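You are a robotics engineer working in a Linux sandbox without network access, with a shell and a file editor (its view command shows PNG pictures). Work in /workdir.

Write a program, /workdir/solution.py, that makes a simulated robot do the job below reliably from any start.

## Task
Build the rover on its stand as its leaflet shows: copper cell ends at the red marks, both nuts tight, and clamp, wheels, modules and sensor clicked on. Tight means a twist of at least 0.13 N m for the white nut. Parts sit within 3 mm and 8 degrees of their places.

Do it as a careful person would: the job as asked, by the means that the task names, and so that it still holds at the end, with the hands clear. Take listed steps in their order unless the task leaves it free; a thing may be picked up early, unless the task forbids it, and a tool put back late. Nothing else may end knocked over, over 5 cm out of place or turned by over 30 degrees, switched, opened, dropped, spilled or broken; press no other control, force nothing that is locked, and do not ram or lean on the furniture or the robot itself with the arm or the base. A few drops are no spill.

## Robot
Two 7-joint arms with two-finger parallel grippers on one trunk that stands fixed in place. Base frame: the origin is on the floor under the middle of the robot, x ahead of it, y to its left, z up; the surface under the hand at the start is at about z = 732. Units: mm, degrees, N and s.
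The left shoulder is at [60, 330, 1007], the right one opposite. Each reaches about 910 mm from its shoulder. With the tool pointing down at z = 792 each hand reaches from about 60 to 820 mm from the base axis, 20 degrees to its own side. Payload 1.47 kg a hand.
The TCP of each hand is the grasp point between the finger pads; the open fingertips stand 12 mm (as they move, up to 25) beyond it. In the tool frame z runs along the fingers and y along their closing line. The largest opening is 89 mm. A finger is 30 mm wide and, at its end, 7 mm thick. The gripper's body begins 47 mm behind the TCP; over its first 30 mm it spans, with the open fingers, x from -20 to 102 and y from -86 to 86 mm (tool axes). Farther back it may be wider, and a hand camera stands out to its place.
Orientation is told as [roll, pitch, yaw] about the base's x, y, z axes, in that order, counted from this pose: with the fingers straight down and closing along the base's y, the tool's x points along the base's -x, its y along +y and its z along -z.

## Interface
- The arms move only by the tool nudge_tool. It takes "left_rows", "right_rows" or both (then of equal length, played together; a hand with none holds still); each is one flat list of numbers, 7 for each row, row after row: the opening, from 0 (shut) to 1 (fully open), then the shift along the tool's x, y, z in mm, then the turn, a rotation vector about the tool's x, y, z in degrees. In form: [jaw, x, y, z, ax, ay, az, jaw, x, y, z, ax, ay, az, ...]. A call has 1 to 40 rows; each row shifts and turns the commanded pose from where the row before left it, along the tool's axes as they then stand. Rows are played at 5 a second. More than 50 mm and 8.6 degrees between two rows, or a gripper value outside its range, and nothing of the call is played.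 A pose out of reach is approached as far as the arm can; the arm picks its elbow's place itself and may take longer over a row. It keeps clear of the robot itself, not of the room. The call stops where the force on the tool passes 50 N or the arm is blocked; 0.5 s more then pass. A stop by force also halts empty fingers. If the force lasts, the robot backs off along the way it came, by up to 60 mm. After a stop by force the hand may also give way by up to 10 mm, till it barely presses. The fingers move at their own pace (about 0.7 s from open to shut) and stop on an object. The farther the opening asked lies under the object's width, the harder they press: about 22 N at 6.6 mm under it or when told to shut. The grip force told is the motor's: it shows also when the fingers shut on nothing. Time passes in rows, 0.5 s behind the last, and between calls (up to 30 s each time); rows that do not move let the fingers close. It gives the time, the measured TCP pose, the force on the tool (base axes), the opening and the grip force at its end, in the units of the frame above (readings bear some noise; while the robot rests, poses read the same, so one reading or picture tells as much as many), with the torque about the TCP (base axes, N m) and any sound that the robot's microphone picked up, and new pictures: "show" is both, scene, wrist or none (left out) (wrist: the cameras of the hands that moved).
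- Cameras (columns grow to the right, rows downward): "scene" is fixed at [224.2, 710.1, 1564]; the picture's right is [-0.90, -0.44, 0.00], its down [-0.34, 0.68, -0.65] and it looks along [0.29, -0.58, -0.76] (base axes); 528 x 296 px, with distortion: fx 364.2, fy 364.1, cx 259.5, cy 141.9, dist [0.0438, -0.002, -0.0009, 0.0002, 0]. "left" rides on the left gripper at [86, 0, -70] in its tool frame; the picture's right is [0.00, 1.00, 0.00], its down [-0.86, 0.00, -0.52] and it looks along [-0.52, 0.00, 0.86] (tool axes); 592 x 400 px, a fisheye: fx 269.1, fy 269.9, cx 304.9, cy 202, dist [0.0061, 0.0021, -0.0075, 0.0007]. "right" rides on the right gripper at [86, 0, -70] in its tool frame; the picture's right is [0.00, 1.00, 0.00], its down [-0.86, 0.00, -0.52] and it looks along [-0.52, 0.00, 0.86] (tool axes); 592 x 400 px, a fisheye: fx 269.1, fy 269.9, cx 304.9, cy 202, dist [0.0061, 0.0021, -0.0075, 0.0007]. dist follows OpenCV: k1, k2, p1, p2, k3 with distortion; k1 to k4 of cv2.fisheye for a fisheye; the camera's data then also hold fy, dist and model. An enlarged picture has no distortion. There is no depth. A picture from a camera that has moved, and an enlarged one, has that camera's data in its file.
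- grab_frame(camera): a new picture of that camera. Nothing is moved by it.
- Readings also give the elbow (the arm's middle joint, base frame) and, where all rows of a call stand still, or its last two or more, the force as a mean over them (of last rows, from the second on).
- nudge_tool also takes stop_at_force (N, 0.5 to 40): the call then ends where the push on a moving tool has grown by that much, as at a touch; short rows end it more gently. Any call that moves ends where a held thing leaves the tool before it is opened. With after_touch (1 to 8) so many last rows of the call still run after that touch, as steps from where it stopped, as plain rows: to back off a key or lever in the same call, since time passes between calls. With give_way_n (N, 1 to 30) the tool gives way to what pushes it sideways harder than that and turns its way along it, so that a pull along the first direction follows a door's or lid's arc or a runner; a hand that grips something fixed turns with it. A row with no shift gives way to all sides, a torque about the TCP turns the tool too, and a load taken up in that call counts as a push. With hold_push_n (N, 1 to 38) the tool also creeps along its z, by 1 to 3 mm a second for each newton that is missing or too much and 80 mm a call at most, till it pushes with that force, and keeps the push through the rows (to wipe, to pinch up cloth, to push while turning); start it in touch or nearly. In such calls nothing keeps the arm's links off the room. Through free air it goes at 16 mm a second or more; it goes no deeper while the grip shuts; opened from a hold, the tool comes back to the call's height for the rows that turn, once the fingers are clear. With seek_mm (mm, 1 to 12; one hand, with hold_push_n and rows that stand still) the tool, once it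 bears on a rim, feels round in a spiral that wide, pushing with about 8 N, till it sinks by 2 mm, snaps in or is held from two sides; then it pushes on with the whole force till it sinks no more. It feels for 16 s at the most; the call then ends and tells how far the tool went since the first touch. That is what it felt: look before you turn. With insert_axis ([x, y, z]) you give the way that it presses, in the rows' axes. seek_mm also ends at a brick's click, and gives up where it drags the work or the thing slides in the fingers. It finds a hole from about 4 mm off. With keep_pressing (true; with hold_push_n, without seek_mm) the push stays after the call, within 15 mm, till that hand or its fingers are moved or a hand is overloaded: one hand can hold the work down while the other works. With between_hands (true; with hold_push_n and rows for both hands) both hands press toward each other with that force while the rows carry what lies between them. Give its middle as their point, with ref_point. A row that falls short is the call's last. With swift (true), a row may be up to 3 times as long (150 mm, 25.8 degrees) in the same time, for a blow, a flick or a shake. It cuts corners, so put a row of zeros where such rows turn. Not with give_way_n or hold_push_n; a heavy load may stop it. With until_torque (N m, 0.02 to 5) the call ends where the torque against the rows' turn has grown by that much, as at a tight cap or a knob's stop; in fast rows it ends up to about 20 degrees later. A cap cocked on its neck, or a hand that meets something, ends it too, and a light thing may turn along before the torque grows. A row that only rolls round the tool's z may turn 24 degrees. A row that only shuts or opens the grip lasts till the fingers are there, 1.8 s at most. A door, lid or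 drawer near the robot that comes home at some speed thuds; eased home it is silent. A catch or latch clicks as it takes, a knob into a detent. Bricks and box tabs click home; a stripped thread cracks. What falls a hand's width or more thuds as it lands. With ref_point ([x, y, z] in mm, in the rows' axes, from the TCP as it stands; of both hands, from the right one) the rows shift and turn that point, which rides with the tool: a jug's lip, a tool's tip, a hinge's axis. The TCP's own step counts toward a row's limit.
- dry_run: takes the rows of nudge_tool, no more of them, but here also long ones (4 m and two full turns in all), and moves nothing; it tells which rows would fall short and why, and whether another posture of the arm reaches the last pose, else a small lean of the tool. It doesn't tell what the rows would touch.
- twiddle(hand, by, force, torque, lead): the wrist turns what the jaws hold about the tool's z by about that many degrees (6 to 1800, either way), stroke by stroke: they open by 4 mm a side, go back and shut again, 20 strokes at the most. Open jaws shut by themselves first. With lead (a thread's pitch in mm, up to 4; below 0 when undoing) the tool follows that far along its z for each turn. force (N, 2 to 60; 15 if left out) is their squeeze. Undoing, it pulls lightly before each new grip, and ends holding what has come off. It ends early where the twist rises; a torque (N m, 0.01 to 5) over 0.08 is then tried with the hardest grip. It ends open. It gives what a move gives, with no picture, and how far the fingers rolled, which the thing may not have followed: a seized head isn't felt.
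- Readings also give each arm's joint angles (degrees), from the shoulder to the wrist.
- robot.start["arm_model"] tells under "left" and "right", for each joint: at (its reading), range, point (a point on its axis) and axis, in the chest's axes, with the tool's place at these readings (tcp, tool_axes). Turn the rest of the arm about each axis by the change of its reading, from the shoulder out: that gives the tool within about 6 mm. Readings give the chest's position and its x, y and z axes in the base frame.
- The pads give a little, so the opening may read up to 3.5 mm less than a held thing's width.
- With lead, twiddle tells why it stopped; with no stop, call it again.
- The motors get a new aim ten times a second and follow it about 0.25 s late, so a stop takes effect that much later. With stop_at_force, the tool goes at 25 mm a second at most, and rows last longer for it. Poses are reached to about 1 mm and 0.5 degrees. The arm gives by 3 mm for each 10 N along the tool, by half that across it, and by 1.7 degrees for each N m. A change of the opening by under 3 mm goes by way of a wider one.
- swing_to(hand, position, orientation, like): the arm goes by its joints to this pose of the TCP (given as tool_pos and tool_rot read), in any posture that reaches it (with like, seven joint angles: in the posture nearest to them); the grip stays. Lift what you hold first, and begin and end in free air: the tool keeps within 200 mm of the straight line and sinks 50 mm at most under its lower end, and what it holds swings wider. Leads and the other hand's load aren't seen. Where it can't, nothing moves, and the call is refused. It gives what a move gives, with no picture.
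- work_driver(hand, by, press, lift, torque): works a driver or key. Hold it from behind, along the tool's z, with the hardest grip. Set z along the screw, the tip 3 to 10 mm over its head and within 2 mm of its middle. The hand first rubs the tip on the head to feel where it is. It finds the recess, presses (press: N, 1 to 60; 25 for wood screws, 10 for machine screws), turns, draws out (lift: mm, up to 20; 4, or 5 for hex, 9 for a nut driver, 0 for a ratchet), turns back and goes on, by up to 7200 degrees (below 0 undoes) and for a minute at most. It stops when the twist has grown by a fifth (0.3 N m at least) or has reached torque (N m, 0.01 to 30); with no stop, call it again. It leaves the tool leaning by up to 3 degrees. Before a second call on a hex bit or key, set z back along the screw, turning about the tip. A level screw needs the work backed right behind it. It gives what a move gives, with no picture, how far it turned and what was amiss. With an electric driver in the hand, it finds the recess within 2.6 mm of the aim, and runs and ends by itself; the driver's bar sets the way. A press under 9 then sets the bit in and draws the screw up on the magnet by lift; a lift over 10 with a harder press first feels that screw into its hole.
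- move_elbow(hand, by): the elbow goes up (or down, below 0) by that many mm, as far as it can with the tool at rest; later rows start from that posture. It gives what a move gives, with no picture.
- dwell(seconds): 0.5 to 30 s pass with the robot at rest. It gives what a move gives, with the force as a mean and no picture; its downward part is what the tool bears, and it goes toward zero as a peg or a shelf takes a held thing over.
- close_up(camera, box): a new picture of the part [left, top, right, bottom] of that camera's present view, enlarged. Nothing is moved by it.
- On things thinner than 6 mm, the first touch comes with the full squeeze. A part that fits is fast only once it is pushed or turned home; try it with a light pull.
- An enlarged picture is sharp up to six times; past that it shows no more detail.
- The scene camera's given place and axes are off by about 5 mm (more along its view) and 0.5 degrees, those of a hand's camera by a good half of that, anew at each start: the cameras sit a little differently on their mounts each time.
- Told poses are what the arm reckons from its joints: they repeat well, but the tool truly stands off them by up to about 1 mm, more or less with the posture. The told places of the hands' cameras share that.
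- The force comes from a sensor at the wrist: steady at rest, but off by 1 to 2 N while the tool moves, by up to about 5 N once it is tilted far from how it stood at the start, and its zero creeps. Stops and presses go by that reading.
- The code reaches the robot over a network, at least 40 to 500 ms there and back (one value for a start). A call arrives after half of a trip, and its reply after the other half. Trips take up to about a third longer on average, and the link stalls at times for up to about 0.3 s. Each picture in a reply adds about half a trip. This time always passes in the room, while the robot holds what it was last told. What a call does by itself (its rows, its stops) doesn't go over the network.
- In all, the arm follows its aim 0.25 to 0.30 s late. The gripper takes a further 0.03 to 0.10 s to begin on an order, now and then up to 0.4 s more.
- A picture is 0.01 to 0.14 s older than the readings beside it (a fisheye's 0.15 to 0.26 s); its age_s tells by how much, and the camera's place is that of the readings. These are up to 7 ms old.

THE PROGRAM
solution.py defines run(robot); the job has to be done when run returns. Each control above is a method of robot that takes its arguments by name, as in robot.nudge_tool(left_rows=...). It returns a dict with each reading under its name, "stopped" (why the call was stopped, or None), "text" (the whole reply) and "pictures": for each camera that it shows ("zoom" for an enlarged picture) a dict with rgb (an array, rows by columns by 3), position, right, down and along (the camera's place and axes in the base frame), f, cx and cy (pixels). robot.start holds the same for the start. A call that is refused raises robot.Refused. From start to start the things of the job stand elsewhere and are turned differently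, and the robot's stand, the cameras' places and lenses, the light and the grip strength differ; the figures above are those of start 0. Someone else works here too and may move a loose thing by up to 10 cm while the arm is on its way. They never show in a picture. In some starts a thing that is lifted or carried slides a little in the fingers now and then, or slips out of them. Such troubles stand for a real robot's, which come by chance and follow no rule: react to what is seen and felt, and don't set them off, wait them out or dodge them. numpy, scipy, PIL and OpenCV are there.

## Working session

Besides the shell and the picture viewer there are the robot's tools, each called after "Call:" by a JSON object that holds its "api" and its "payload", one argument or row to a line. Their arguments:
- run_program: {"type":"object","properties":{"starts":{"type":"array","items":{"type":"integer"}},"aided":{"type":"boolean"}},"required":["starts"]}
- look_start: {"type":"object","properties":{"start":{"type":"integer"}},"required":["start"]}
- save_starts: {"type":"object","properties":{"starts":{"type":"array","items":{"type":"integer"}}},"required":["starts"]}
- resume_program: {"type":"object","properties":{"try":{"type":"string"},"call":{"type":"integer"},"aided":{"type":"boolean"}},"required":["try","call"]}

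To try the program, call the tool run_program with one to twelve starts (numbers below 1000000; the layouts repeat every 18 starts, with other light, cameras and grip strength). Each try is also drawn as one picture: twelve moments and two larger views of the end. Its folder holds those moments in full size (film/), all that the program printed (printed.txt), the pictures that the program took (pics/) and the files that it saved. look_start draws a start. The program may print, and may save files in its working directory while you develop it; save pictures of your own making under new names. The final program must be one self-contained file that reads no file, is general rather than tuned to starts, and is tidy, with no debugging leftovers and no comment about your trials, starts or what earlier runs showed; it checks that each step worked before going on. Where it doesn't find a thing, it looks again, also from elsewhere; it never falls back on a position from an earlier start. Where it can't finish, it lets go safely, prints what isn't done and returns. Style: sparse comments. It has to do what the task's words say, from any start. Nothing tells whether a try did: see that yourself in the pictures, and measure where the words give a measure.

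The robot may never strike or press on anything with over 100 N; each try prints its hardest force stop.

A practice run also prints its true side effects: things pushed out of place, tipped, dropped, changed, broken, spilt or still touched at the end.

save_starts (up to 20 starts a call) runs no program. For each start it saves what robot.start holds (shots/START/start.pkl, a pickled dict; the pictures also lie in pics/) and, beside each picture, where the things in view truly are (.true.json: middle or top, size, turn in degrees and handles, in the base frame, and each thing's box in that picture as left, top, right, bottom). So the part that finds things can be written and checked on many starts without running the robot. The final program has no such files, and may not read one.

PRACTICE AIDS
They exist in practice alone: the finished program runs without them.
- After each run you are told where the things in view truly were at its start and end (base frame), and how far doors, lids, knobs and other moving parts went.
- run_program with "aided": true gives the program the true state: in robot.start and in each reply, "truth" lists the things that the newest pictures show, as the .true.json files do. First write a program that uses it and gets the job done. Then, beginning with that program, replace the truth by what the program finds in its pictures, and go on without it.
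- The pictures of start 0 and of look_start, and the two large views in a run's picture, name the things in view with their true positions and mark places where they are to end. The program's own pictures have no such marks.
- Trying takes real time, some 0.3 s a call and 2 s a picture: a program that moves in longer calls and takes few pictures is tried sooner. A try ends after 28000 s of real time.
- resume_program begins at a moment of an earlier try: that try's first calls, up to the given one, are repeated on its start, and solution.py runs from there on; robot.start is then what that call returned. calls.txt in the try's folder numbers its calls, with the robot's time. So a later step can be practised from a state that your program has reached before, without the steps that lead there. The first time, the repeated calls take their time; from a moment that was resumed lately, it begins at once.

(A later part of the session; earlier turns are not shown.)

```bash
cd /workdir && cat src/d_parts.py
```

```text
# ---------------------------------------------------------------- the kit

TABLE_HEIGHT, STAND = 732.0, 26.0
STUDS, THREAD = (-27.0, 76.0), 5.5
SOCKETS = (-29.2, 3.3, 67.6)
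SLOTS = (-26.25, -8.75, 8.75, 26.25)


def chassis_shape():
    """The chassis on its stand. Origin in the middle of the plate's top, x to the front."""
    shape = Shape().box(both(89.7), both(44.7), (-4, 0), ORANGE)
    shape.box(both(96.4), both(30), (-STAND, -1.2), TABLE, edges=False).box((7, 45), both(51.5), (-STAND, -1.2), TABLE, edges=False)
    for side in (-1, 1):
        shape.pocket(-51, side * 33, (64.7, 18.7), 2.5, 0, 6, 1, ORANGE)
    shape.pocket(25, 0, (75, 59), 2.5, 0, 4, 1, ORANGE)
    shape.box((-57.9, -44.1), both(7.75), (0, 22), ORANGE).box((-54, -48), both(3), (22, 30.5), ORANGE)
    for x in STUDS:
        shape.box((x - 3.9, x + 3.9), both(14.8), (0, 24), ORANGE).rod(2, (x, 0, 29.2), 2.5, 10.4, STEEL)
    return shape


def motor_shape():
    shape = Shape().box((-32, 8.2), both(11.05), (0, 18), YELLOW, fillet=1.8)
    shape.rod(0, (18.4, 0, 9), 9, 21.4, STEEL).rod(0, (30.55, 0, 9), 8.45, 2.9, DARK)
    return shape.rod(2, (-20, 0, 20.5), 5, 6, WHITE).rod(2, (-20, 0, 28.3), 3, 9.6, WHITE)


def wheel_shape():
    return Shape().rod(2, (0, 0, 8), 27.93, 16, DARK).rod(2, (0, 0, 8), 19.93, 16.02, WHITE)


def clamp_shape():
    return Shape().box(both(7.9), both(41.9), (0.15, 8.85), DARK).outline(both(3.2), both(3.2), 8.85)


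def holder_shape():
    shape = Shape().box(both(35.4), both(26), (0, 2.7), DARK, edges=False)
    for side in (-1, 1):
        shape.box(both(36.85), (side * 25.9, side * 28.87), (0.1, 14.3), DARK)
    for x in np.arange(-2, 3) * 17.5:
        shape.box((x - 0.45, x + 0.45), both(25.9), (2.7 * (abs(x) < 30), 11), DARK)
    return shape


def cell_shape():
    return Shape().rod(1, (0, -8.1, 0), 7.08, 33.7, TEAL).rod(1, (0, 16.2, 0), 7.08, 14.9, COPPER).rod(1, (0, 24.3, 0), 2.5, 1.3, STEEL)


def deck_shape():
    shape = Shape().box(both(76.93), both(27.92), (0, 3), PURPLE)
    for x in STUDS:
        shape.ring(2, (x - 37, 0, 3), 2.95)
    for x in SOCKETS:
        shape.pocket(x, 0, (9.15, 26.55), 2.5, 3, 10.5, 1.05, DARK)
    return shape


def nut_shape():
    return Shape().rod(2, (0, 0, 8.95), 10.5, 10.1, WHITE).rod(2, (0, 0, 2), 6.3, 4, WHITE).ring(2, (0, 0, 14), 2.75)


def plug():
    return Shape().box(both(4.4), both(13), (0, 6.3), DARK)


def module_shape(tint, top, height):
    return plug().box(both(9.4), both(17.9), (6.2, 9.4), tint).box(both(top[0]), both(top[1]), (9.4, height), DARK)


def sensor_shape():
    shape = plug().box((-5.3, -2.6), both(21.9), (6.2, 28), BLUE)
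    return shape.rod(0, (1.85, -12.5, 17.85), 8, 8.9, STEEL).rod(0, (1.85, 12.5, 17.85), 8, 8.9, STEEL)


def stable_ups(corners):
    """The directions that can point up while a body with its weight at the origin lies still."""
    ups, a = [], np.radians(np.arange(0, 360, 15))
    for up in (Z, -Z, X, -X, Y, -Y, *-ConvexHull(corners).equations[:, :3]):
        height = -(corners @ up).min()
        foot = corners[corners @ up < 0.7 - height] @ onto(up, Z).T
        if (foot[:, :2] @ [np.cos(a), np.sin(a)]).max(0).min() > 0.11 * height and all(up @ other < 0.985 for other in ups):
            ups.append(up)
    return np.array(ups)


class Kind:
    """A sort of part. pinches are ways to hold it: closing axis, width, middle and half size of the faces that the pads meet.

    rest: how high above the table it may lie; tips: the last angle of a quarter turn that it makes by its own weight."""

    def __init__(self, name, shape, count, pinches, spin=None, twins=1, rest=0.0, tips=0.0):
        self.name, self.shape, self.count, self.spin, self.rest, self.tips = name, shape, count, spin, rest, tips
        self.pinches = [(axis, width, np.array(middle, float), np.array(half, float)) for axis, width, middle, half in pinches]
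        self.corners = shape.corners()
        self.middle = np.mean(shape.extent(), axis=0)
        self.radius = np.linalg.norm(self.corners - self.middle, axis=1).max()
        self.points = surface(shape.bounds(), 6.0)
        axis, twins = (Z, twins) if spin is None else (spin, 24)
        self.twins = [frame(axes=turn(axis * 360 * k / twins)) for k in range(twins)]
        self.ups, self.faces = stable_ups(self.corners - shape.centroid()), []
        for up in self.ups:
            if all((apply(twin, up) @ axes[2]) < 0.985 for twin in self.twins for axes in self.faces):
                self.faces.append(onto(up, Z))

    def resting(self, axes, spot):
        """The pose with these axes that has the part's middle over a spot and its lowest point on it."""
        position = spot - axes @ self.middle
        position[2] = spot[2] - (self.corners @ axes[2]).min()
        return frame(position, axes)

    def level(self, axes):
        """The nearest axes with which the part lies still on a table."""
        ups = self.ups
        if self.spin is not None:
            along = ups @ self.spin[:, None]
            ups = unit(along * self.spin + np.sqrt(1 - np.minimum(along ** 2, 1)) * unit(axes[2] * (1 - self.spin)))
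        return onto(axes @ ups[(ups @ axes[2]).argmax()], Z) @ axes

    def settled(self, pose, floor):
        return self.upright(self.resting(self.level(pose[:3, :3]), np.r_[apply(pose, self.middle)[:2], floor]))

    def upright(self, pose):
        """The same pose, spun about the part's own axis to a standard angle if it is round."""
        if self.spin is None or abs(pose[2, :3] @ self.spin) > 0.7:
            return pose
        mark, up = np.roll(self.spin, 1), pose[2, :3]
        return pose @ frame(axes=turn(self.spin * np.degrees(np.arctan2(up @ np.cross(self.spin, mark), up @ mark))))


CHASSIS = chassis_shape()
MODULE_PINCHES = [(Y, 36, (0, 0, 8), (9, 0, 1.5)), (X, 19, (0, 0, 8), (0, 15, 1.5))]
DECK = Kind("deck", deck_shape(), 1, [(X, 14.1, (3.3, 0, 8), (0, 15, 2.7)), (Y, 56, (3, 0, 1.5), (15, 0, 1.5))], rest=8)
WHEEL = Kind("wheel", wheel_shape(), 2, [(X, 55.9, (0, 0, 8), (0, 2, 8))], spin=Z)
MOTOR = Kind("motor", motor_shape(), 2, [(X, 64, (0, 0, 9), (0, 7, 7)), (Y, 22, (-4, 0, 9), (10, 0, 8)), (Z, 18, (4, 0, 9), (8, 9, 0))], tips=15)
HOLDER = Kind("holder", holder_shape(), 1, [(Y, 58, (0, 0, 7), (15, 0, 7)), (X, 73, (0, 0, 6), (0, 15, 5))], twins=2)
CELL = Kind("cell", cell_shape(), 4, [(Y, 50, (0, 0, 0), (5, 0, 5)), (X, 14.2, (0, 0, 0), (0, 15, 2))], spin=Y, rest=3)
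DRIVER = Kind("driver", module_shape(RED, (6.93, 7.95), 20.3), 1, MODULE_PINCHES, twins=2)
CONTROLLER = Kind("controller", module_shape(GREEN, (4.9, 14.9), 13.95), 1, MODULE_PINCHES, twins=2)
NUT = Kind("nut", nut_shape(), 2, [(Y, 21, (0, 0, 9), (2, 0, 5))], spin=Z)
SENSOR = Kind("sensor", sensor_shape(), 1, [(Y, 44, (-4, 0, 17), (1.5, 0, 10)), (X, 11.7, (0.5, 0, 18), (0, 15, 7))])
CLAMP = Kind("clamp", clamp_shape(), 1, [(X, 16, (0, 0, 4.5), (0, 42, 4.5)), (Y, 84, (0, 0, 4.5), (8, 0, 4.5))], twins=2)
KINDS = [DECK, WHEEL, MOTOR, HOLDER, CELL, DRIVER, CONTROLLER, NUT, SENSOR, CLAMP]


class Part:
    """pose is in the base frame while the part is loose; fitted is its pose on the chassis once it is in place."""

    def __init__(self, kind, pose):
        self.kind, self.pose, self.fitted, self.view = kind, pose, None, None

    @property
    def middle(self):
        return apply(self.pose, self.kind.middle)


class Job:
    """A part's seat on the chassis or on an earlier part, and the grips that can bring it there.

    grips: fingertip place and camera heading in the base's frame, width, leans and a handicap.
    way: the direction in which the part goes on; depth: how far it travels from first touch to its seat;
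    drop: how far above its seat it is let go."""

    def __init__(self, name, kind, seat, grips, depth, base=None, way=-Z, clicks=False, drop=0.0):
        self.name, self.kind, self.seat, self.depth, self.base = name, kind, seat, depth, base
        self.way, self.clicks, self.drop, self.part = way, clicks, drop, None
        self.grips = []
        for tip, yaw, width, leans, handicap in grips:
            for side, lean, roll in itertools.product((0, 180), leans, (0, -15, 15, -30, 30) if kind is WHEEL else (0,)):
                axes = hand_axes(yaw + side, lean)
                tool = frame(np.array(tip) + Z * 15 * np.sin(np.radians(abs(lean))) - axes[:, 2] * tip_depth(width), axes)
                self.grips.append((frame(axes=turn(Z * roll)) @ inverse(seat) @ tool, width, handicap + abs(lean) / 20 + abs(roll) / 30))


def leaflet():
    jobs, level, leaning = [], (0,), (0, -12, 12)
    for side, name in ((1, "left"), (-1, "right")):
        seat = frame((-51, side * 24, 11), turn(X * -90 * side))
        jobs.append(Job(name + " motor", MOTOR, seat, [((-48, side * 33, 9), 0, 18, leaning, 0), ((-51, side * 33, 8.5), 90, 64, level, 1)], 6))
    jobs.append(Job("clamp", CLAMP, frame((-51, 0, 22)), [((-51, 12, 24), 90, 16, level, 0)], 9, clicks=True))
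    for side, name in ((1, "left"), (-1, "right")):
        seat = frame((-71, side * 47.5, 11), turn(X * -90 * side))
        jobs.append(Job(name + " wheel", WHEEL, seat, [((-71, side * 62, 4), 90, 55.9, level, 0)], 10, way=-side * Y, clicks=True))
    holder = Job("holder", HOLDER, frame((25, 0, 0)), [((25, 0, 6.5), 0, 58, leaning, 0)], 4)
    cells = [Job(f"cell {k + 1}", CELL, frame((x, 0, 10.4)), [((x, 0, 11.9), 0, 50, level, 0)], 11.2, holder, drop=3.7) for k, x in enumerate(SLOTS)]
    deck = Job("deck", DECK, frame((37, 0, 24)), [((40.3, 0, 28.3), 90, 14.1, leaning, 0), ((40, 0, 22), 0, 56, leaning, 1)], 11)
    nuts = [Job(name + " nut", NUT, frame((x, 0, 27)), [((x, 0, 35.7), yaw, 21, level, 0) for yaw in (0, 90)], 8)
            for name, x in zip(("rear", "front"), STUDS)]
    modules = [Job(kind.name, kind, frame((x, 0, 4.2)), [((x + dx, 0, z), 0, width, leaning, 0)], 6.5, deck, clicks=True)
               for kind, x, dx, z, width in zip((DRIVER, CONTROLLER, SENSOR), SOCKETS, (0, 0, -1), (7.7, 7.7, 14), (36, 36, 44))]
    return jobs + [holder, *cells, deck, *nuts, *modules]
```

```bash
cd /workdir && cat src/e_arm.py src/f_hand.py src/g_room.py
```

```text
# ---------------------------------------------------------------- the arms

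OPEN = 88.7
STILL = [0.0] * 6
CAMERA = frame((86.4, 0, -69.5), np.array([[0, -0.855, -0.519], [1, 0, 0], [0, -0.519, 0.855]]))


class Trouble(Exception):
    """A step went wrong in a way that looking again may mend."""


class Kinematics:
    def __init__(self, model, chest):
        self.points = apply(chest, model["point"])
        self.axes = unit(np.array(model["axis"]) @ chest[:3, :3].T)
        self.at = np.array(model["at"], float)
        self.low, self.high = np.array(model["range"], float).T
        self.tool = chest @ frame(model["tcp"], np.array(model["tool_axes"], float).T)
        self.shoulder = self.points[0]
        self.span = np.linalg.norm(np.diff(self.points[[0, 3, 4]], axis=0), axis=1).sum()

    def forward(self, q):
        R, t = np.tile(np.eye(3), (len(q), 1, 1)), np.zeros((len(q), 3))
        points, axes = [], []
        for k in range(7):
            points.append(R @ self.points[k] + t)
            axes.append(R @ self.axes[k])
            R = R @ turn((q[:, k:k + 1] - self.at[k]) * self.axes[k])
            t = points[-1] - R @ self.points[k]
        return R @ self.tool[:3, 3] + t, R @ self.tool[:3, :3], np.stack(points, 1), np.stack(axes, 1)

    def solve(self, poses):
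        """Elbow-up postures for tool poses, with a cost for each that is infinite out of reach or with the wrist straight."""
        poses = np.array(poses).reshape(-1, 4, 4)
        out = poses[:, :3, 3] - 247 * poses[:, :3, 2] - self.shoulder
        bearing = np.degrees(np.arctan2(out[:, 1], out[:, 0]))
        rest = np.tile([0.0, 10, 0, 110, 0, 60, 0], (len(poses), 1))
        rest[:, 0] = bearing * self.axes[0, 2]
        _, R, _, axes = self.forward(rest)
        swing = Rotation.from_matrix(poses[:, :3, :3] @ R.transpose(0, 2, 1)).as_quat()
        roll = 2 * np.degrees(np.arctan2((swing[:, :3] * axes[:, 6]).sum(1), swing[:, 3]))
        rest[:, 6] = (roll + 180) % 360 - 180
        q, weight = rest.copy(), np.array([1, 0.3, 1, 0.3, 1, 0.3, 0.0])
        for step in range(45):
            q = np.clip(q, self.low + 10, self.high - 10)
            t, R, points, axes = self.forward(q)
            error = np.hstack([(poses[:, :3, 3] - t) / 4, turn_of(poses[:, :3, :3] @ R.transpose(0, 2, 1))])
            J = np.concatenate([np.radians(np.cross(axes, t[:, None] - points)) / 4, axes], 2)
            stiff = 0.01 + 50 * ((q < self.low + 10.01) | (q > self.high - 10.01))
            pull = 0.01 * weight * (rest - q) * 0.3 * (step < 30)
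            move = np.linalg.solve(J @ J.transpose(0, 2, 1) + stiff[:, :, None] * np.eye(7),
                                   J @ error[:, :, None] + pull[:, :, None])[:, :, 0]
            q = q + move * np.minimum(1, 20 / np.abs(move).max(1, keepdims=True).clip(1e-9))
        slack = self.span - np.linalg.norm(points[:, 4] - self.shoulder, axis=1)
        margin = np.minimum(q - self.low, self.high - q).min(1)
        cost = np.maximum(35 - margin, 0) / 15 + np.maximum(40 - slack, 0) / 15 + np.maximum(32 - q[:, 5], 0) / 10
        fine = (np.abs(error).max(1) < 0.5) & (slack > 6) & (q[:, 5] > 18) & (points[:, 3, 2] > self.shoulder[2] - 20)
        return q, np.where(fine, cost, np.inf)


def tip_depth(gap):
    """How far the fingertips stand beyond the TCP at an opening."""
    return np.sqrt(52.5 ** 2 - (gap / 2 - 10) ** 2) - 27.7


def fingers(gap):
    shape, tip, g = Shape(), tip_depth(gap), gap / 2
    for s in (-1, 1):
        shape.box(both(15), (s * g, s * (g + 6.7)), (tip - 38, tip), DARK)
        shape.box(both(8), (s * (g + 6), s * (g + 13.2)), (tip - 40, tip - 8), DARK)
        shape.box(both(12.5), (s * (g + 2), s * (g + 20)), (-75, tip - 39), DARK)
        shape.box(both(8), (s * (g + 15), s * (g + 34)), (-80, tip - 50), DARK)
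        shape.box(both(6), (s * (g + 25), s * (g + 52 - 0.11 * gap)), (-90, tip - 60), DARK)
    return shape.box((-22, 27), both(52), (-110, -45), DARK)


@lru_cache(None)
def hand_points(gap):
    """Points on the fingertips and on the rest of the hand, in the tool's frame."""
    boxes = fingers(gap).bounds()
    body = Shape().box((73, 109), both(20), (-98, -62), DARK).box((27, 80), both(15), (-125, -90), DARK)
    body.box((-55, -30), both(14), (-115, -80), DARK).box(both(38), both(42), (-290, -125), DARK)
    return surface(boxes[0:2] + boxes[5:7], 5.0), surface(boxes[2:5] + boxes[7:] + body.bounds(), 14.0)


class Link:
    """The robot and its latest readings."""

    def __init__(self, robot):
        self.robot, self.readings, self.snaps = robot, dict(robot.start), 0

    def call(self, control, **arguments):
        try:
            reply = getattr(self.robot, control)(**arguments)
        except self.robot.Refused as refusal:
            raise Trouble(f"{control} was refused: {refusal}") from refusal
        if "time_s" in reply:
            self.readings = reply
        self.snaps += any("snap" in line or "click" in line for line in reply["text"].splitlines() if line.startswith("heard"))
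        return reply


class Hand:
    """An arm with its gripper and camera. aim is the pose that it was last told to hold.

    bias takes the tool's readings to the frame in which the camera's place is told.
    setbacks are the goals at which something went wrong."""

    def __init__(self, link, name, side):
        self.link, self.name, self.side = link, name, side
        start = link.readings
        chest = frame(start["chest position"], np.array(start["chest axes"]).T)
        self.arm = Kinematics(start["arm_model"][name], chest)
        self.lens = {k: v for k, v in start["pictures"][name].items() if k != "rgb"}
        self.size = np.array(start["pictures"][name]["rgb"].shape[1::-1])
        self.bias = np.zeros(3)
        self.aim, self.goal, self.opening, self.setbacks = self.pose, self.pose, OPEN, []
        self.mount, self.balance, self.chassis = np.eye(4), np.float32([1.04, 1, 0.92]), None

    def reading(self, what):
        return np.array(self.link.readings[f"{self.name}_{what}"], float)

    @property
    def pose(self):
        return frame(self.reading("tool_pos") + self.bias, Rotation.from_euler("xyz", self.reading("tool_rot"), degrees=True).as_matrix() @ DOWN)

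    @property
    def gap(self):
        return float(self.reading("finger_gap"))

    def effort(self, poses):
        """How awkward poses are for the arm, counting setbacks near them."""
        poses = np.array(poses)
        cost = self.arm.solve(poses)[1]
        for setback in self.setbacks:
            cost += 1.5 * (np.linalg.norm((poses - setback)[:, :3, 3], axis=1) < 50) * (np.abs(poses - setback)[:, :3, :3].max((1, 2)) < 0.2)
        return cost

    def rows(self, path, step):
        rows, here = [], self.aim
        for goal in path:
            shift, swing = goal[:3, 3] - here[:3, 3], turn_of(here[:3, :3].T @ goal[:3, :3])
            n = int(max(1, np.ceil(np.linalg.norm(shift) / step), np.ceil(np.linalg.norm(swing) / 8.0)))
            rows += [[*((here[:3, :3] @ turn(swing * k / n)).T @ shift / n), *(swing / n)] for k in range(n)]
            here = goal
        return rows

    def play(self, rows, **options):
        jaw = float(np.clip(self.opening / OPEN, 0, 1))
        for k in range(0, len(rows), 40):
            flat = [float(v) for row in rows[k:k + 40] for v in (jaw, *row)]
            reply = self.link.call("nudge_tool", **{self.name + "_rows": flat}, **options)
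            if reply["stopped"]:
                break
        if reply["stopped"] or "hold_push_n" in options or "give_way_n" in options:
            self.aim = self.pose
        return reply

    def move(self, *path, step=40.0, **options):
        self.goal = path[-1]
        reply = self.play(self.rows(path, step) + [STILL], **options)
        if not reply["stopped"]:
            self.aim = path[-1]
        return reply

    def reach(self, *path, step=40.0):
        """A move through free air that has to arrive."""
        for _ in range(2):
            stopped = self.move(*path, step=step)["stopped"]
            shift, swing = apart(self.pose, path[-1])
            if shift < 2.5 and swing < 1.2:
                return
            self.aim, path = self.pose, path[-1:]
            if stopped or shift > 15:
                break
        raise Trouble(f"the {self.name} hand did not arrive ({stopped})")

    def set_opening(self, opening):
        self.opening = opening
        return self.play([STILL])

    def press(self, way, force, rows=(STILL,) * 5, **options):
        return self.play(rows, hold_push_n=force, insert_axis=(way @ self.aim[:3, :3]).tolist(), **options)

    def swing(self, goal):
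        angles = Rotation.from_matrix(goal[:3, :3] @ DOWN).as_euler("xyz", degrees=True)
        self.link.call("swing_to", hand=self.name, position=goal[:3, 3].tolist(), orientation=angles.tolist(), like=self.arm.solve(goal)[0][0].tolist())
        self.aim = goal if apart(goal, self.pose)[0] < 2.5 else self.pose

    def sweep(self, start, goal):
        """Poses from start to goal, turning the way round that the wrist allows, and more upright on the way if need be."""
        def bearing(T):
            return heading(T[:3, 3] - 247 * T[:3, 2] - self.arm.shoulder)

        (yaw, tilt), (end_yaw, end_tilt) = split_yaw(start), split_yaw(goal)
        wrist = (self.arm.solve(goal)[0][0, 6] - self.reading("joint angles")[6]) * (self.arm.axes[6] @ self.arm.tool[:3, 2])
        roll = bearing(goal) - bearing(start) - wrist
        by = (end_yaw - yaw - roll + 180) % 360 - 180 + roll
        n = int(max(np.linalg.norm(goal[:3, 3] - start[:3, 3]) / 38, np.hypot(by, np.linalg.norm(end_tilt - tilt)) / 7.5)) + 1

        def path(righting):
            return [frame(start[:3, 3] + s * (goal - start)[:3, 3],
                          turn(Z * (yaw + s * by)) @ turn((tilt + s * (end_tilt - tilt)) * (1 - righting * np.sin(np.pi * s))) @ DOWN)
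                    for s in np.linspace(0, 1, n + 1)]

        return min(map(path, (0, 0.5, 1)), key=lambda poses: np.isinf(self.arm.solve(poses[::2])[1]).sum())

    @property
    def contorted(self):
        """Whether the arm has left the posture that the plans assume."""
        return np.abs(self.reading("joint angles") - self.arm.solve(self.pose)[0][0]).max() > 80

    def view(self, picture):
        told = told_camera(picture)
        view = View(picture, told @ self.mount, self.balance)
        view.told, view.tool = told, told @ inverse(CAMERA)
        view.covers = [(fingers(self.gap), view.tool)]
        return view

    def look(self, points=None):
        """The whole picture, or an enlargement that takes in the points."""
        if points is None:
            view = self.view(self.link.call("grab_frame", camera=self.name)["pictures"][self.name])
        else:
            uv = project(self.lens, self.pose @ CAMERA @ self.mount, np.array(points, float))
            half = np.clip(np.ptp(uv, axis=0).max() / 2 + 4, 42, 160)
            u, v = np.clip((uv.min(0) + uv.max(0)) / 2, half, self.size - 1 - half)
            box = [int(round(c)) for c in (u - half, v - half, u + half, v + half)]
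            view = self.view(self.link.call("close_up", camera=self.name, box=box)["pictures"]["zoom"])
        change = (view.tool - self.pose)[:3, 3]
        self.bias, self.aim = self.bias + change, shifted(self.aim, change)
        return view

    def command(self, view, goal):
        """What to tell the arm so that the tool, placed as in the view, comes to the goal."""
        return moved(self.aim, twist_between(view.tool, goal))


def sighting(target, yaw, lean, distance):
    """A tool pose whose camera looks at the target from a distance."""
    axes = hand_axes(yaw, lean)
    return frame(target - distance * axes @ CAMERA[:3, 2] - axes @ CAMERA[:3, 3], axes)


# ---------------------------------------------------------------- what stands on the table

def convex(mask):
    hull = cv2.convexHull(cv2.findNonZero(np.uint8(mask)))
    return cv2.fillConvexPoly(np.zeros(mask.shape, np.uint8), hull, 1) > 0


def largest(mask):
    labels, _ = ndimage.label(ndimage.binary_opening(mask, iterations=2))
    return labels == np.argmax(np.bincount(labels.ravel())[1:]) + 1


class Room:
    """The table round the chassis: where the mat is bare, and how high the things off the mat may stand.

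    Behind the mat they lean back like the leaflet; beside it they count as tall as a bottle."""

    STEP = 2.0

    def __init__(self, plan):
        self.points, self.floor = plan.points, plan.points[0, 0, 2]
        self.mat = convex(largest(plan.tints[MAT] > 0.5))
        self.bare = ndimage.binary_closing(plan.tints[MAT] > 0.5) & self.mat
        top = plan.tints[TABLE] > 0.5
        runs = [ndimage.label(top.mean(axis) > 0.15)[0] for axis in (1, 0)]
        self.table = np.outer(*(run == run[len(run) // 2] for run in runs))
        wood = top & (plan.tints[MAT] < 0.5)
        foreign = ndimage.binary_erosion(self.table, iterations=5) & ~wood & ~ndimage.binary_dilation(self.mat, iterations=2)
        foreign = ndimage.binary_opening(foreign, iterations=2)
        behind = self.points[..., 0] > self.points[self.mat][:, 0].max() + 10
        slope = 15 + 1.9 * self.STEP * ndimage.distance_transform_edt(ndimage.binary_closing(foreign, iterations=3))
        self.heights = np.float32(np.where(behind, slope, 95) * foreign)

    def cells(self, points):
        index = np.rint((points[..., :2] - self.points[0, 0, :2]) / self.STEP).astype(int)
        return tuple(np.clip(index[..., k], 0, self.mat.shape[k] - 1) for k in (0, 1))

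    def draw(self, shape, pose):
        """The grid window under a shape, and the shape's height in it."""
        window = tuple(slice(max(i.min() - 7, 0), i.max() + 8) for i in self.cells(apply(pose, shape.corners())))
        points, back = self.points[window].reshape(-1, 3), inverse(pose)
        first = shape.cast(apply(back, points + 400 * Z), apply(back, points), 0.5)[0]
        return window, np.maximum(400 * (1 - first), 0).reshape(self.mat[window].shape)

    def forget(self, shape, pose, bare):
        """Takes a known thing out of what was seen, so that it counts no more once it has been moved."""
        window, heights = self.draw(shape, pose)
        under = ndimage.binary_dilation(heights > 0, iterations=5)
        self.heights[window][under] = 0
        if bare:
            self.bare[window] |= under & self.mat[window]


class Obstacles:
    """Height maps of the room and some shapes, widened by a tight, a near and a far margin."""

    def __init__(self, room, things):
        self.room, heights = room, room.heights.copy()
        for shape, pose in things:
            window, top = room.draw(shape, pose)
            heights[window] = np.maximum(heights[window], top)
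        rough = np.maximum(heights, np.float32(room.mat & ~room.bare) * 9)
        self.tight, self.near, self.far = (room.floor + cv2.dilate(source, cv2.getStructuringElement(cv2.MORPH_ELLIPSE, (n, n)))
                                           for source, n in ((heights, 3), (rough, 7), (rough, 17)))

    def gaps(self, poses, points, *maps):
        poses = np.float32(poses).reshape(-1, 4, 4)
        placed = np.float32(points) @ poses[:, :3, :3].transpose(0, 2, 1) + poses[:, None, :3, 3]
        cells = self.room.cells(placed)
        return [(placed[..., 2] - heights[cells]).min(1) for heights in maps]

    def cost(self, poses, gap):
        """How cramped the hand is at each pose; infinite where it would touch."""
        tips, body = hand_points(round(gap))
        tight, near = self.gaps(poses, tips, self.tight, self.near)
        close, far = self.gaps(poses, body, self.near, self.far)
        return np.where((tight > 0.3) & (close > 3), ramp(near, 0.3, -3) + 1.5 * ramp(far, 15, -5), np.inf)

    def clear(self, poses, gap, load):
        return self.gaps(poses, np.vstack([*hand_points(round(gap)), load]), self.far)[0].min() > 10
```

```bash
cd /workdir && cat src/h_eyes.py; cat src/j_plan.py
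```

```text
# ---------------------------------------------------------------- finding things

def fit_chassis(view, pose, rough):
    if rough:
        pose = Fit(CHASSIS, pose, [view], freedoms(x=4, y=4, c=0.7, z=4, a=1, b=1)).pose
    return Fit(CHASSIS, pose, [view], freedoms(view.camera[:3, :3], x=0.7, y=0.7, z=3 if rough else 1, a=1, b=1, c=1))


def calibrate(hand, views, pose, felt):
    """Finds how the camera sits on the hand, and where the chassis is by this arm's reckoning. felt is a point on its top."""
    for rough in (True, False):
        fits = [fit_chassis(view, pose, rough) for view in views]
        seen = [(view.told, inverse(view.camera) @ fit.pose,
                 np.linalg.cholesky(np.linalg.inv(np.linalg.inv(fit.information + 1e-6 * np.eye(6)) + np.diag([0.09] * 3 + [0.004] * 3))).T)
                for view, fit in zip(views, fits) if fit.quality > 0.42]
        if len(seen) < 3:
            raise Trouble(f"the {hand.name} camera did not make out the chassis")

        def misfit(x):
            mount, chassis = frame(x[:3], turn(x[3:6])), moved(pose, x[6:])
            return np.concatenate([weight @ twist_between(chassis, told @ mount @ found) for told, found, weight in seen]
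                                  + [x[:6] / (3, 3, 5, 0.4, 0.4, 0.4), apply(inverse(chassis), felt)[2:] / 0.15])

        x = least_squares(misfit, np.zeros(12), loss="soft_l1").x
        hand.mount, pose = frame(x[:3], turn(x[3:6])), moved(pose, x[6:])
        for view in views:
            view.camera = view.told @ hand.mount
    hand.chassis = pose


def balance_on_mat(hand, view, chassis):
    a = np.radians(np.arange(0, 360, 2))
    ring = apply(chassis, np.stack(np.broadcast_arrays(np.outer([120, 130, 140, 150], np.cos(a)), np.outer([75, 85, 95, 105], np.sin(a)), -STAND), -1))
    colours = view.sample(ring)[view.shows(ring)]
    colours = colours[classify(colours)[TABLE] > 0.3]
    if len(colours) > 40:
        cast = np.median(colours / colours[:, 1:2], 0) / MAT_COLOUR
        hand.balance = np.float32(hand.balance * cast / cast[1])


def headings(kind, axes):
    """The turns about the vertical that have to be tried to match a part lying with these axes."""
    if kind.spin is not None and abs(axes[2] @ kind.spin) > 0.9:
        return np.zeros(1)
    full = 180 if len(kind.twins) == 2 and abs(axes[2, 2]) > 0.9 else 360
    return np.arange(0, full, np.clip(380 / kind.radius, 5, 15))


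def spot_kind(plan, kind, axes, floor, count, allowed):
    """The best few places of a kind of part in a plan, with their scores."""
    middle = plan.points[len(plan.points) // 2, plan.points.shape[1] // 2]
    poses = [kind.resting(turn(Z * yaw) @ axes, np.r_[middle[:2], floor]) for yaw in headings(kind, axes)]
    scores, which = plan.match(kind.shape, poses)
    scores, found = scores * allowed, []
    for _ in range(count):
        at = np.unravel_index(scores.argmax(), scores.shape)
        found.append((float(scores[at]), shifted(poses[which[at]], plan.points[at] - middle)))
        local = apply(inverse(found[-1][1]), plan.points + (0, 0, apply(found[-1][1], kind.middle)[2] - middle[2]))
        lo, hi = kind.shape.extent()
        scores[((local > lo - 6) & (local < hi + 6)).all(-1)] = 0
    return found


def colour_match(kind, pose, view, radius, others, turns=(0,)):
    """For each turn, the best score of a part's colours near a pose in one view, and the pose there."""
    middle = apply(pose, kind.middle)
    plan = Plan([view], middle, 1.3 * kind.radius + radius + 8, max(0.8, kind.radius / 24, view.pixel_size(middle[None])), others)
    near, found = np.linalg.norm(plan.points - middle, axis=-1) <= radius, []
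    for by in turns:
        start = turned(pose, Z * by, middle)
        scores = plan.match(kind.shape, [start])[0] * near
        at = np.unravel_index(scores.argmax(), scores.shape)
        found.append((float(scores[at]), shifted(start, plan.points[at] - middle)))
    return found


def without_spin(kind, pose, freedom):
    if kind.spin is not None:
        axis = pose[:3, :3] @ kind.spin
        freedom[:, 3:] -= np.outer(freedom[:, 3:] @ axis, axis)
    return freedom


def loose_freedoms(kind, pose, view, lateral, depth, yaw, tilt):
    """Freedoms of a lying part: across the line of sight and in yaw first, then along that line and in tilt."""
    sight = unit(apply(pose, kind.middle) - view.eye)
    right = unit(np.cross(sight, view.camera[:3, 1]))
    across = freedoms(np.column_stack([right, np.cross(sight, right), sight]), x=lateral, y=lateral, z=depth)
    turns = without_spin(kind, pose, freedoms(c=yaw, a=tilt, b=tilt))
    return np.vstack([across[:2], turns[:1], across[2:], turns[1:]])


def fit_near(kind, pose, view, others):
    return Fit(kind.shape, pose, [view], loose_freedoms(kind, pose, view, 1.2, 4, 90 / kind.radius + 1, 3), others)


def likely_headings(kind, pose, view, radius, others):
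    """Poses near this one, turned about the vertical, whose colours match best; with their scores."""
    found = colour_match(kind, pose, view, radius, others, headings(kind, pose[:3, :3]))
    scores = np.array([score for score, _ in found])
    return [found[k] for k in np.argsort(-scores) if scores[k] >= max(scores[k - 1], scores[(k + 1) % len(scores)], 0.8 * scores.max())][:3]


def fit_loose(kind, pose, view, others):
    """A lying part's colour score and fit in a close view. Turns and tilts are tried, as it may lie on something."""
    found = likely_headings(kind, pose, view, 11, others)
    best = max((fit_near(kind, start, view, others) for _, start in found), key=lambda fit: fit.quality)
    if best.quality < 0.55 or kind is DECK:
        start, middle = best.pose, apply(best.pose, kind.middle)
        for axis, by in itertools.product((start[:3, k] for k in range(3) if abs(start[2, k]) < 0.7), (-14, -7, 7, 14)):
            if abs(by) * np.abs(np.cross(apply(start, kind.corners) - middle, axis)[:, 2]).max() < 650:
                best = max(best, fit_near(kind, turned(start, axis * by, middle), view, others), key=lambda fit: fit.quality)
    return found[0][0], max(best, fit_near(kind, best.pose, view, others), key=lambda fit: fit.quality)


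def laid_flat(kind, fit, view, others, floor):
    """The fit again with the part flat on the table, if the picture bears that out."""
    pose, middle = fit.pose, apply(fit.pose, kind.middle)
    axes = kind.level(pose[:3, :3])
    flat = kind.resting(axes, np.r_[middle[:2], floor])
    rise = apply(flat, kind.middle)[2] - middle[2]
    if abs(rise) > 2.8 or apart(flat, pose)[1] > 4:
        return fit
    flat = shifted(flat, (view.eye - middle) * (1, 1, 0) * rise / (view.eye - middle)[2])
    free = freedoms(x=1, y=1, z=0.12, a=0.15, b=0.15, c=1 if len(headings(kind, axes)) > 1 else 1e-3)
    again = Fit(kind.shape, flat, [view], free, others, search=False)
    return again if again.quality > fit.quality - 0.06 else fit


def fit_fallen(kind, spot, views, others):
    """The fit of a part that lies on any of its faces near a spot on the table."""
    starts = [found for face in kind.faces for found in likely_headings(kind, kind.resting(face, spot), views[0], 16, others)]
    fits = []
    for score, pose in starts:
        if score > max(0.4, 0.75 * max(score for score, _ in starts)):
            for reach in (1.5, 0.7):
                free = without_spin(kind, pose, freedoms(x=reach, y=reach, c=reach * (60 / kind.radius + 1), z=0.6, a=2, b=2))
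                fit = Fit(kind.shape, pose, views, free, others)
                pose = fit.pose
            fits.append((fit.evidence * score, fit))
    return max(fits, key=lambda pair: pair[0])[1] if fits else None


def spokes_out(pose, view, expected):
    """A wheel's pose, turned round if its spokes show on the other face; where no face shows, as expected."""
    over = pose @ frame((0, 0, 16), turn(X * 180))
    sight = unit(apply(inverse(pose), view.eye) - WHEEL.middle)[2]
    if abs(sight) < 0.2:
        return pose if pose[:3, 2] @ expected[:3, 2] > 0 else over
    a, radii = np.radians(np.arange(0, 360, 3)), np.arange(9, 15.1, 0.5)
    rings = apply(pose, np.stack(np.broadcast_arrays(np.outer(radii, np.cos(a)), np.outer(radii, np.sin(a)), 16.0 * (sight > 0)), -1))
    light = ndimage.uniform_filter1d(view.sample(rings).mean(2), 3, axis=0)
    spoked = np.percentile(np.abs(light - np.roll(light, 4, axis=1)), 60) > 0.06 * np.median(light)
    return pose if spoked == (sight > 0) else over


def redness(view, points):
    light, a, _ = chroma(view.sample(points))
    return np.mean(ramp(light, 0.25, 0.45) * ramp(a, 0.15, 0.35))


# ---------------------------------------------------------------- choosing grips

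STANDOFF = 7.0


class Grasp:
    """A way to take a part: pose is the part's pose as the grip needs it, grip the tool's pose on the part.

    With a goal, the part is only laid down there again."""

    def __init__(self, cost, hand, pose, grip, width, opening, goal=None):
        self.cost, self.hand, self.pose, self.grip = cost, hand, pose, grip
        self.width, self.opening, self.goal = width, opening, goal


def cheapest(grasps):
    return min((grasp for grasp in grasps if grasp and np.isfinite(grasp.cost)), key=lambda grasp: grasp.cost, default=None)


def reach_cost(hand, tools):
    tools = np.array(tools)
    raised = tools.copy()
    raised[:, 2, 3] += 55
    cost = hand.effort([*tools, *raised])
    return cost.reshape(2, -1).max(0) + np.maximum(-hand.side * tools[:, 1, 3] - 60, 0) / 150


def room_to_open(obstacles, tools, width):
    """The cost of each tool pose and the opening for it: wide where there is room."""
    openings = np.minimum([width + 13, width + 7], OPEN)
    costs = np.array([obstacles.cost(tools, opening) + 0.4 * k for k, opening in enumerate(openings)])
    shut = obstacles.cost(tools, width)
    return costs.min(0) + np.where(np.isfinite(shut), 0, np.inf), openings[costs.argmin(0)]


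def pinch_grips(kind, pinch, axes, ups):
    """Tool poses with these axes that get much pad on the part and keep the tips off the table below each of ups; with scores."""
    _, width, middle, half = pinch
    face = np.array(list(itertools.product(*(np.linspace(-h, h, 7 + int(h / 5) if h else 1) for h in half)))) @ axes
    slide, depth = (grid.ravel() for grid in np.meshgrid(np.arange(-14, 15.0) * max(1, half.max() / 20), np.arange(-8, 11, 0.5)))
    covered = ramp(15 - np.abs(face[:, 0] - slide[:, None]), 1, 4) * ramp(depth[:, None] - face[:, 2], 0.5, 3)
    score = covered.mean(1) * max(1, half.max() / 15) - 0.006 * np.abs(slide) - 0.003 * np.abs(depth - 4)
    tips = middle + slide[:, None] * axes[:, 0] + depth[:, None] * axes[:, 2]
    for up in ups:
        score[tips @ up - 15 * abs(axes[:, 0] @ up) < (kind.corners @ up).min() + 2.2] = -1
    best = score.argmax()
    picks = {np.where(np.abs(slide - slide[best] - by) < 1.2, score, -1).argmax() for by in (0, -7, 7, -16, 16, -28, 28)}
    return [(frame(tips[k] - axes[:, 2] * tip_depth(width), axes), score[k]) for k in picks if score[k] > max(0.12, 0.6 * score[best])]


class Planner:
    """Works out how to take one part."""

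    def __init__(self, bench, part):
        self.bench, self.part, self.kind, room = bench, part, part.kind, bench.room
        loose = [(other.kind.shape, other.pose) for other in bench.loose() if other is not part]
        self.beside, self.around = Obstacles(room, loose), Obstacles(room, loose + bench.assembly(part))
        by_wheels = (np.abs(apply(inverse(bench.chassis), room.points)[..., :2] - (-71, 0)) < (55, 95)).all(-1)
        self.space = ndimage.distance_transform_edt(room.bare & ~by_wheels & (self.around.tight < room.floor + 1)) * room.STEP
        self.spots, self.known_places = room.points[::10, ::10][self.space[::10, ::10] > 12], {}

    def switching(self, hand):
        return 0.0 if hand is self.bench.hand else 0.8

    def seat_costs(self, job):
        """How cramped each of a job's grips is at the seat by loose things."""
        seat = self.bench.seat_of(job)
        seats = [seat, shifted(seat, -self.bench.chassis[:3, :3] @ job.way * (job.depth + STANDOFF))]
        free = self.beside.gaps(seats, self.kind.points, self.beside.tight)[0].min() > 1
        return np.array([self.beside.cost(seats @ grip, width + 6).max() if free else np.inf for grip, width, _ in job.grips])

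    def fitting(self, job, pose, hands):
        """The best grasp that takes the part from a pose straight to its seat."""
        options = [(pose @ twin, grip, width, handicap + cramped) for (grip, width, handicap), cramped in zip(job.grips, self.seat_costs(job))
                   for twin in self.kind.twins if (pose @ twin @ grip)[2, 2] < -0.85]
        if not options:
            return None
        picks, puts = np.array([(start @ grip, self.bench.seat_of(job) @ grip) for start, grip, _, _ in options]).transpose(1, 0, 2, 3)
        cost = np.array([handicap for *_, handicap in options]) + np.degrees(np.arccos(np.minimum(-picks[:, 2, 2], 1))) / 20
        widths, openings = np.array([width for _, _, width, _ in options]), np.zeros(len(options))
        for width in set(widths):
            at = widths == width
            cramped, openings[at] = room_to_open(self.around, picks[at], width)
            cost[at] += cramped
        order = [k for k in np.argsort(cost)[:40] if np.isfinite(cost[k])]
        found = []
        for hand in hands if order else ():
            total = cost[order] + reach_cost(hand, [*picks[order], *puts[order]]).reshape(2, -1).sum(0) + self.switching(hand)
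            k = order[total.argmin()]
            found.append(Grasp(total.min(), hand, *options[k][:3], openings[k]))
        return cheapest(found)

    def turning(self, pose, up, hands):
        """Grasps that can set the part down with its direction up pointing upward, best first."""
        kind, options = self.kind, []
        for pinch, sign in itertools.product(kind.pinches, (1, -1)):
            closing, groups = sign * pinch[0], {}
            for start in (pose @ twin for twin in kind.twins):
                if max(abs(start[2, :3] @ closing), abs(up @ closing)) < 0.25:
                    groups.setdefault(tuple(np.round(start[2, :3] * 2)), []).append(start)
            if kind.spin is not None and groups:
                level = min(abs(start[2, :3] @ closing) - start[2, :3] @ up for group in groups.values() for start in group)
                groups = {0: [start for group in groups.values() for start in group if abs(start[2, :3] @ closing) - start[2, :3] @ up < level + 0.05]}
            for group, lean in itertools.product(groups.values(), (-35, -30, -25, -20, -10, 0, 15, 30, 45, 50, 55, 60, 65)):
                now = group[0][2, :3]
                down = -unit(now - closing * (now @ closing))
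                axes = turn(closing * lean) @ np.column_stack([np.cross(closing, down), closing, down])
                end_lean = np.degrees(np.arctan2(axes[:, 0] @ up, -axes[:, 2] @ up))
                best = None
                for grip, hold in sorted(pinch_grips(kind, pinch, axes, (now, up)), key=lambda pair: -pair[1]) if -36 < end_lean < 66 else ():
                    if best is None or best[0].min() > 2 * (1 - hold) + 0.3:
                        cost, openings = room_to_open(self.around, np.array(group) @ grip, pinch[1])
                        if best is None or cost.min() + 2 * (1 - hold) < best[0].min():
                            best = cost + 2 * (1 - hold), openings, grip
                if best:
                    leaning = (abs(lean) + abs(end_lean)) / 40 + sum(0.3 * (abs(a - 15) > 47) for a in (lean, end_lean))
                    options += [(c + leaning, start, best[2], pinch[1], o) for c, o, start in zip(*best[:2], group) if np.isfinite(c)]
        found = []
        for hand in hands if options else ():
            reach = reach_cost(hand, [start @ grip for _, start, grip, _, _ in options]) + self.switching(hand)
            found += [Grasp(option[0] + extra, hand, *option[1:]) for option, extra in zip(options, reach) if np.isfinite(extra)]
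        best = {(grasp.hand, id(grasp.grip)): grasp for grasp in sorted(found, key=lambda grasp: -grasp.cost)}
        return sorted(best.values(), key=lambda grasp: grasp.cost)

    def places(self, up, near):
        """Free places on the mat for the part with its direction up pointing upward, and their costs."""
        key = tuple(np.round(up, 2))
        if key not in self.known_places:
            bases = np.array([self.kind.resting(turn(Z * yaw) @ onto(up, Z), Z * self.bench.room.floor) for yaw in range(0, 360, 30)])
            outlines = np.array([apply(base, self.kind.points[::len(self.kind.points) // 60 + 1]) for base in bases])
            clearance = self.space[self.bench.room.cells(self.spots[:, None, None] + outlines)].min(-1)
            self.known_places[key] = bases, np.where(clearance > 7, ramp(clearance, 42, 7), np.inf)
        bases, cramped = self.known_places[key]
        cost = cramped + (np.maximum(self.spots[:, 0] - 600, 0) / 150 + np.linalg.norm(self.spots[:, :2] - near[:2], axis=1) / 500)[:, None]
        keep = []
        for k in np.argsort(cost.min(1)):
            if len(keep) < 30 and all(np.linalg.norm(self.spots[k] - self.spots[other]) > 25 for other in keep):
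                keep.append(k)
        return np.array([shifted(base, self.spots[k] * (1, 1, 0)) for k in keep for base in bases]).reshape(-1, 4, 4), cost[keep].ravel()

    def laying(self, grasp, goals, cramped, count):
        """The best few of some goals for a grasp, as grasps."""
        puts = goals @ grasp.grip
        cost = cramped + self.around.cost(puts, min(grasp.width + 10, OPEN))
        order = [k for k in np.argsort(cost)[:150] if np.isfinite(cost[k])]
        if not order:
            return []
        cost = grasp.cost + cost[order] + reach_cost(grasp.hand, puts[order])
        return [Grasp(cost[k], grasp.hand, grasp.pose, grasp.grip, grasp.width, grasp.opening, goals[order[k]])
                for k in np.argsort(cost)[:count] if np.isfinite(cost[k])]

    def moving(self, pose, up, hands, onward=lambda pose: 0, tries=1):
        """A grasp and a free place to lay the part down. onward(pose) tells what going on from there would cost."""
        up = unit(up + unit(np.round(pose[2, :3])) * np.tan(np.radians(self.kind.tips)))
        grasps = self.turning(pose, up, hands)[:4]
        if not grasps or not len(self.spots):
            return None
        places, best = self.places(up, pose[:3, 3]), None
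        ranked = sorted((option for grasp in grasps for option in self.laying(grasp, *places, tries)), key=lambda grasp: grasp.cost)
        for count, grasp in enumerate(ranked[:2 * tries]):
            if best and count >= tries / 3:
                break
            grasp.cost += onward(self.kind.settled(grasp.goal, self.bench.room.floor))
            best = cheapest([best, grasp])
        return best

    def route(self, job, pose, hands, stops=2):
        """The first grasp on the way to the seat, with the part laid down so many times at most."""
        def onward(later):
            def cost(goal):
                grasp = self.route(job, goal, self.bench.hands, later)
                return np.inf if grasp is None else 1 + grasp.cost
            return cost

        best, wanted, now = self.fitting(job, pose, hands), job.seat[2, :3], unit(np.round(pose[2, :3]))
        if stops > 0 and (best is None or best.cost > 5):
            best = cheapest([best, self.moving(pose, wanted, hands, onward(0), 12 if stops > 1 else 2)])
        if stops > 1 and best is None:
            for up in [now] + [up for up in (*np.eye(3), *-np.eye(3)) if abs(up @ now) + abs(up @ wanted) < 0.1]:
                best = best or self.moving(pose, up, hands, onward(1), 6)
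        return best
```

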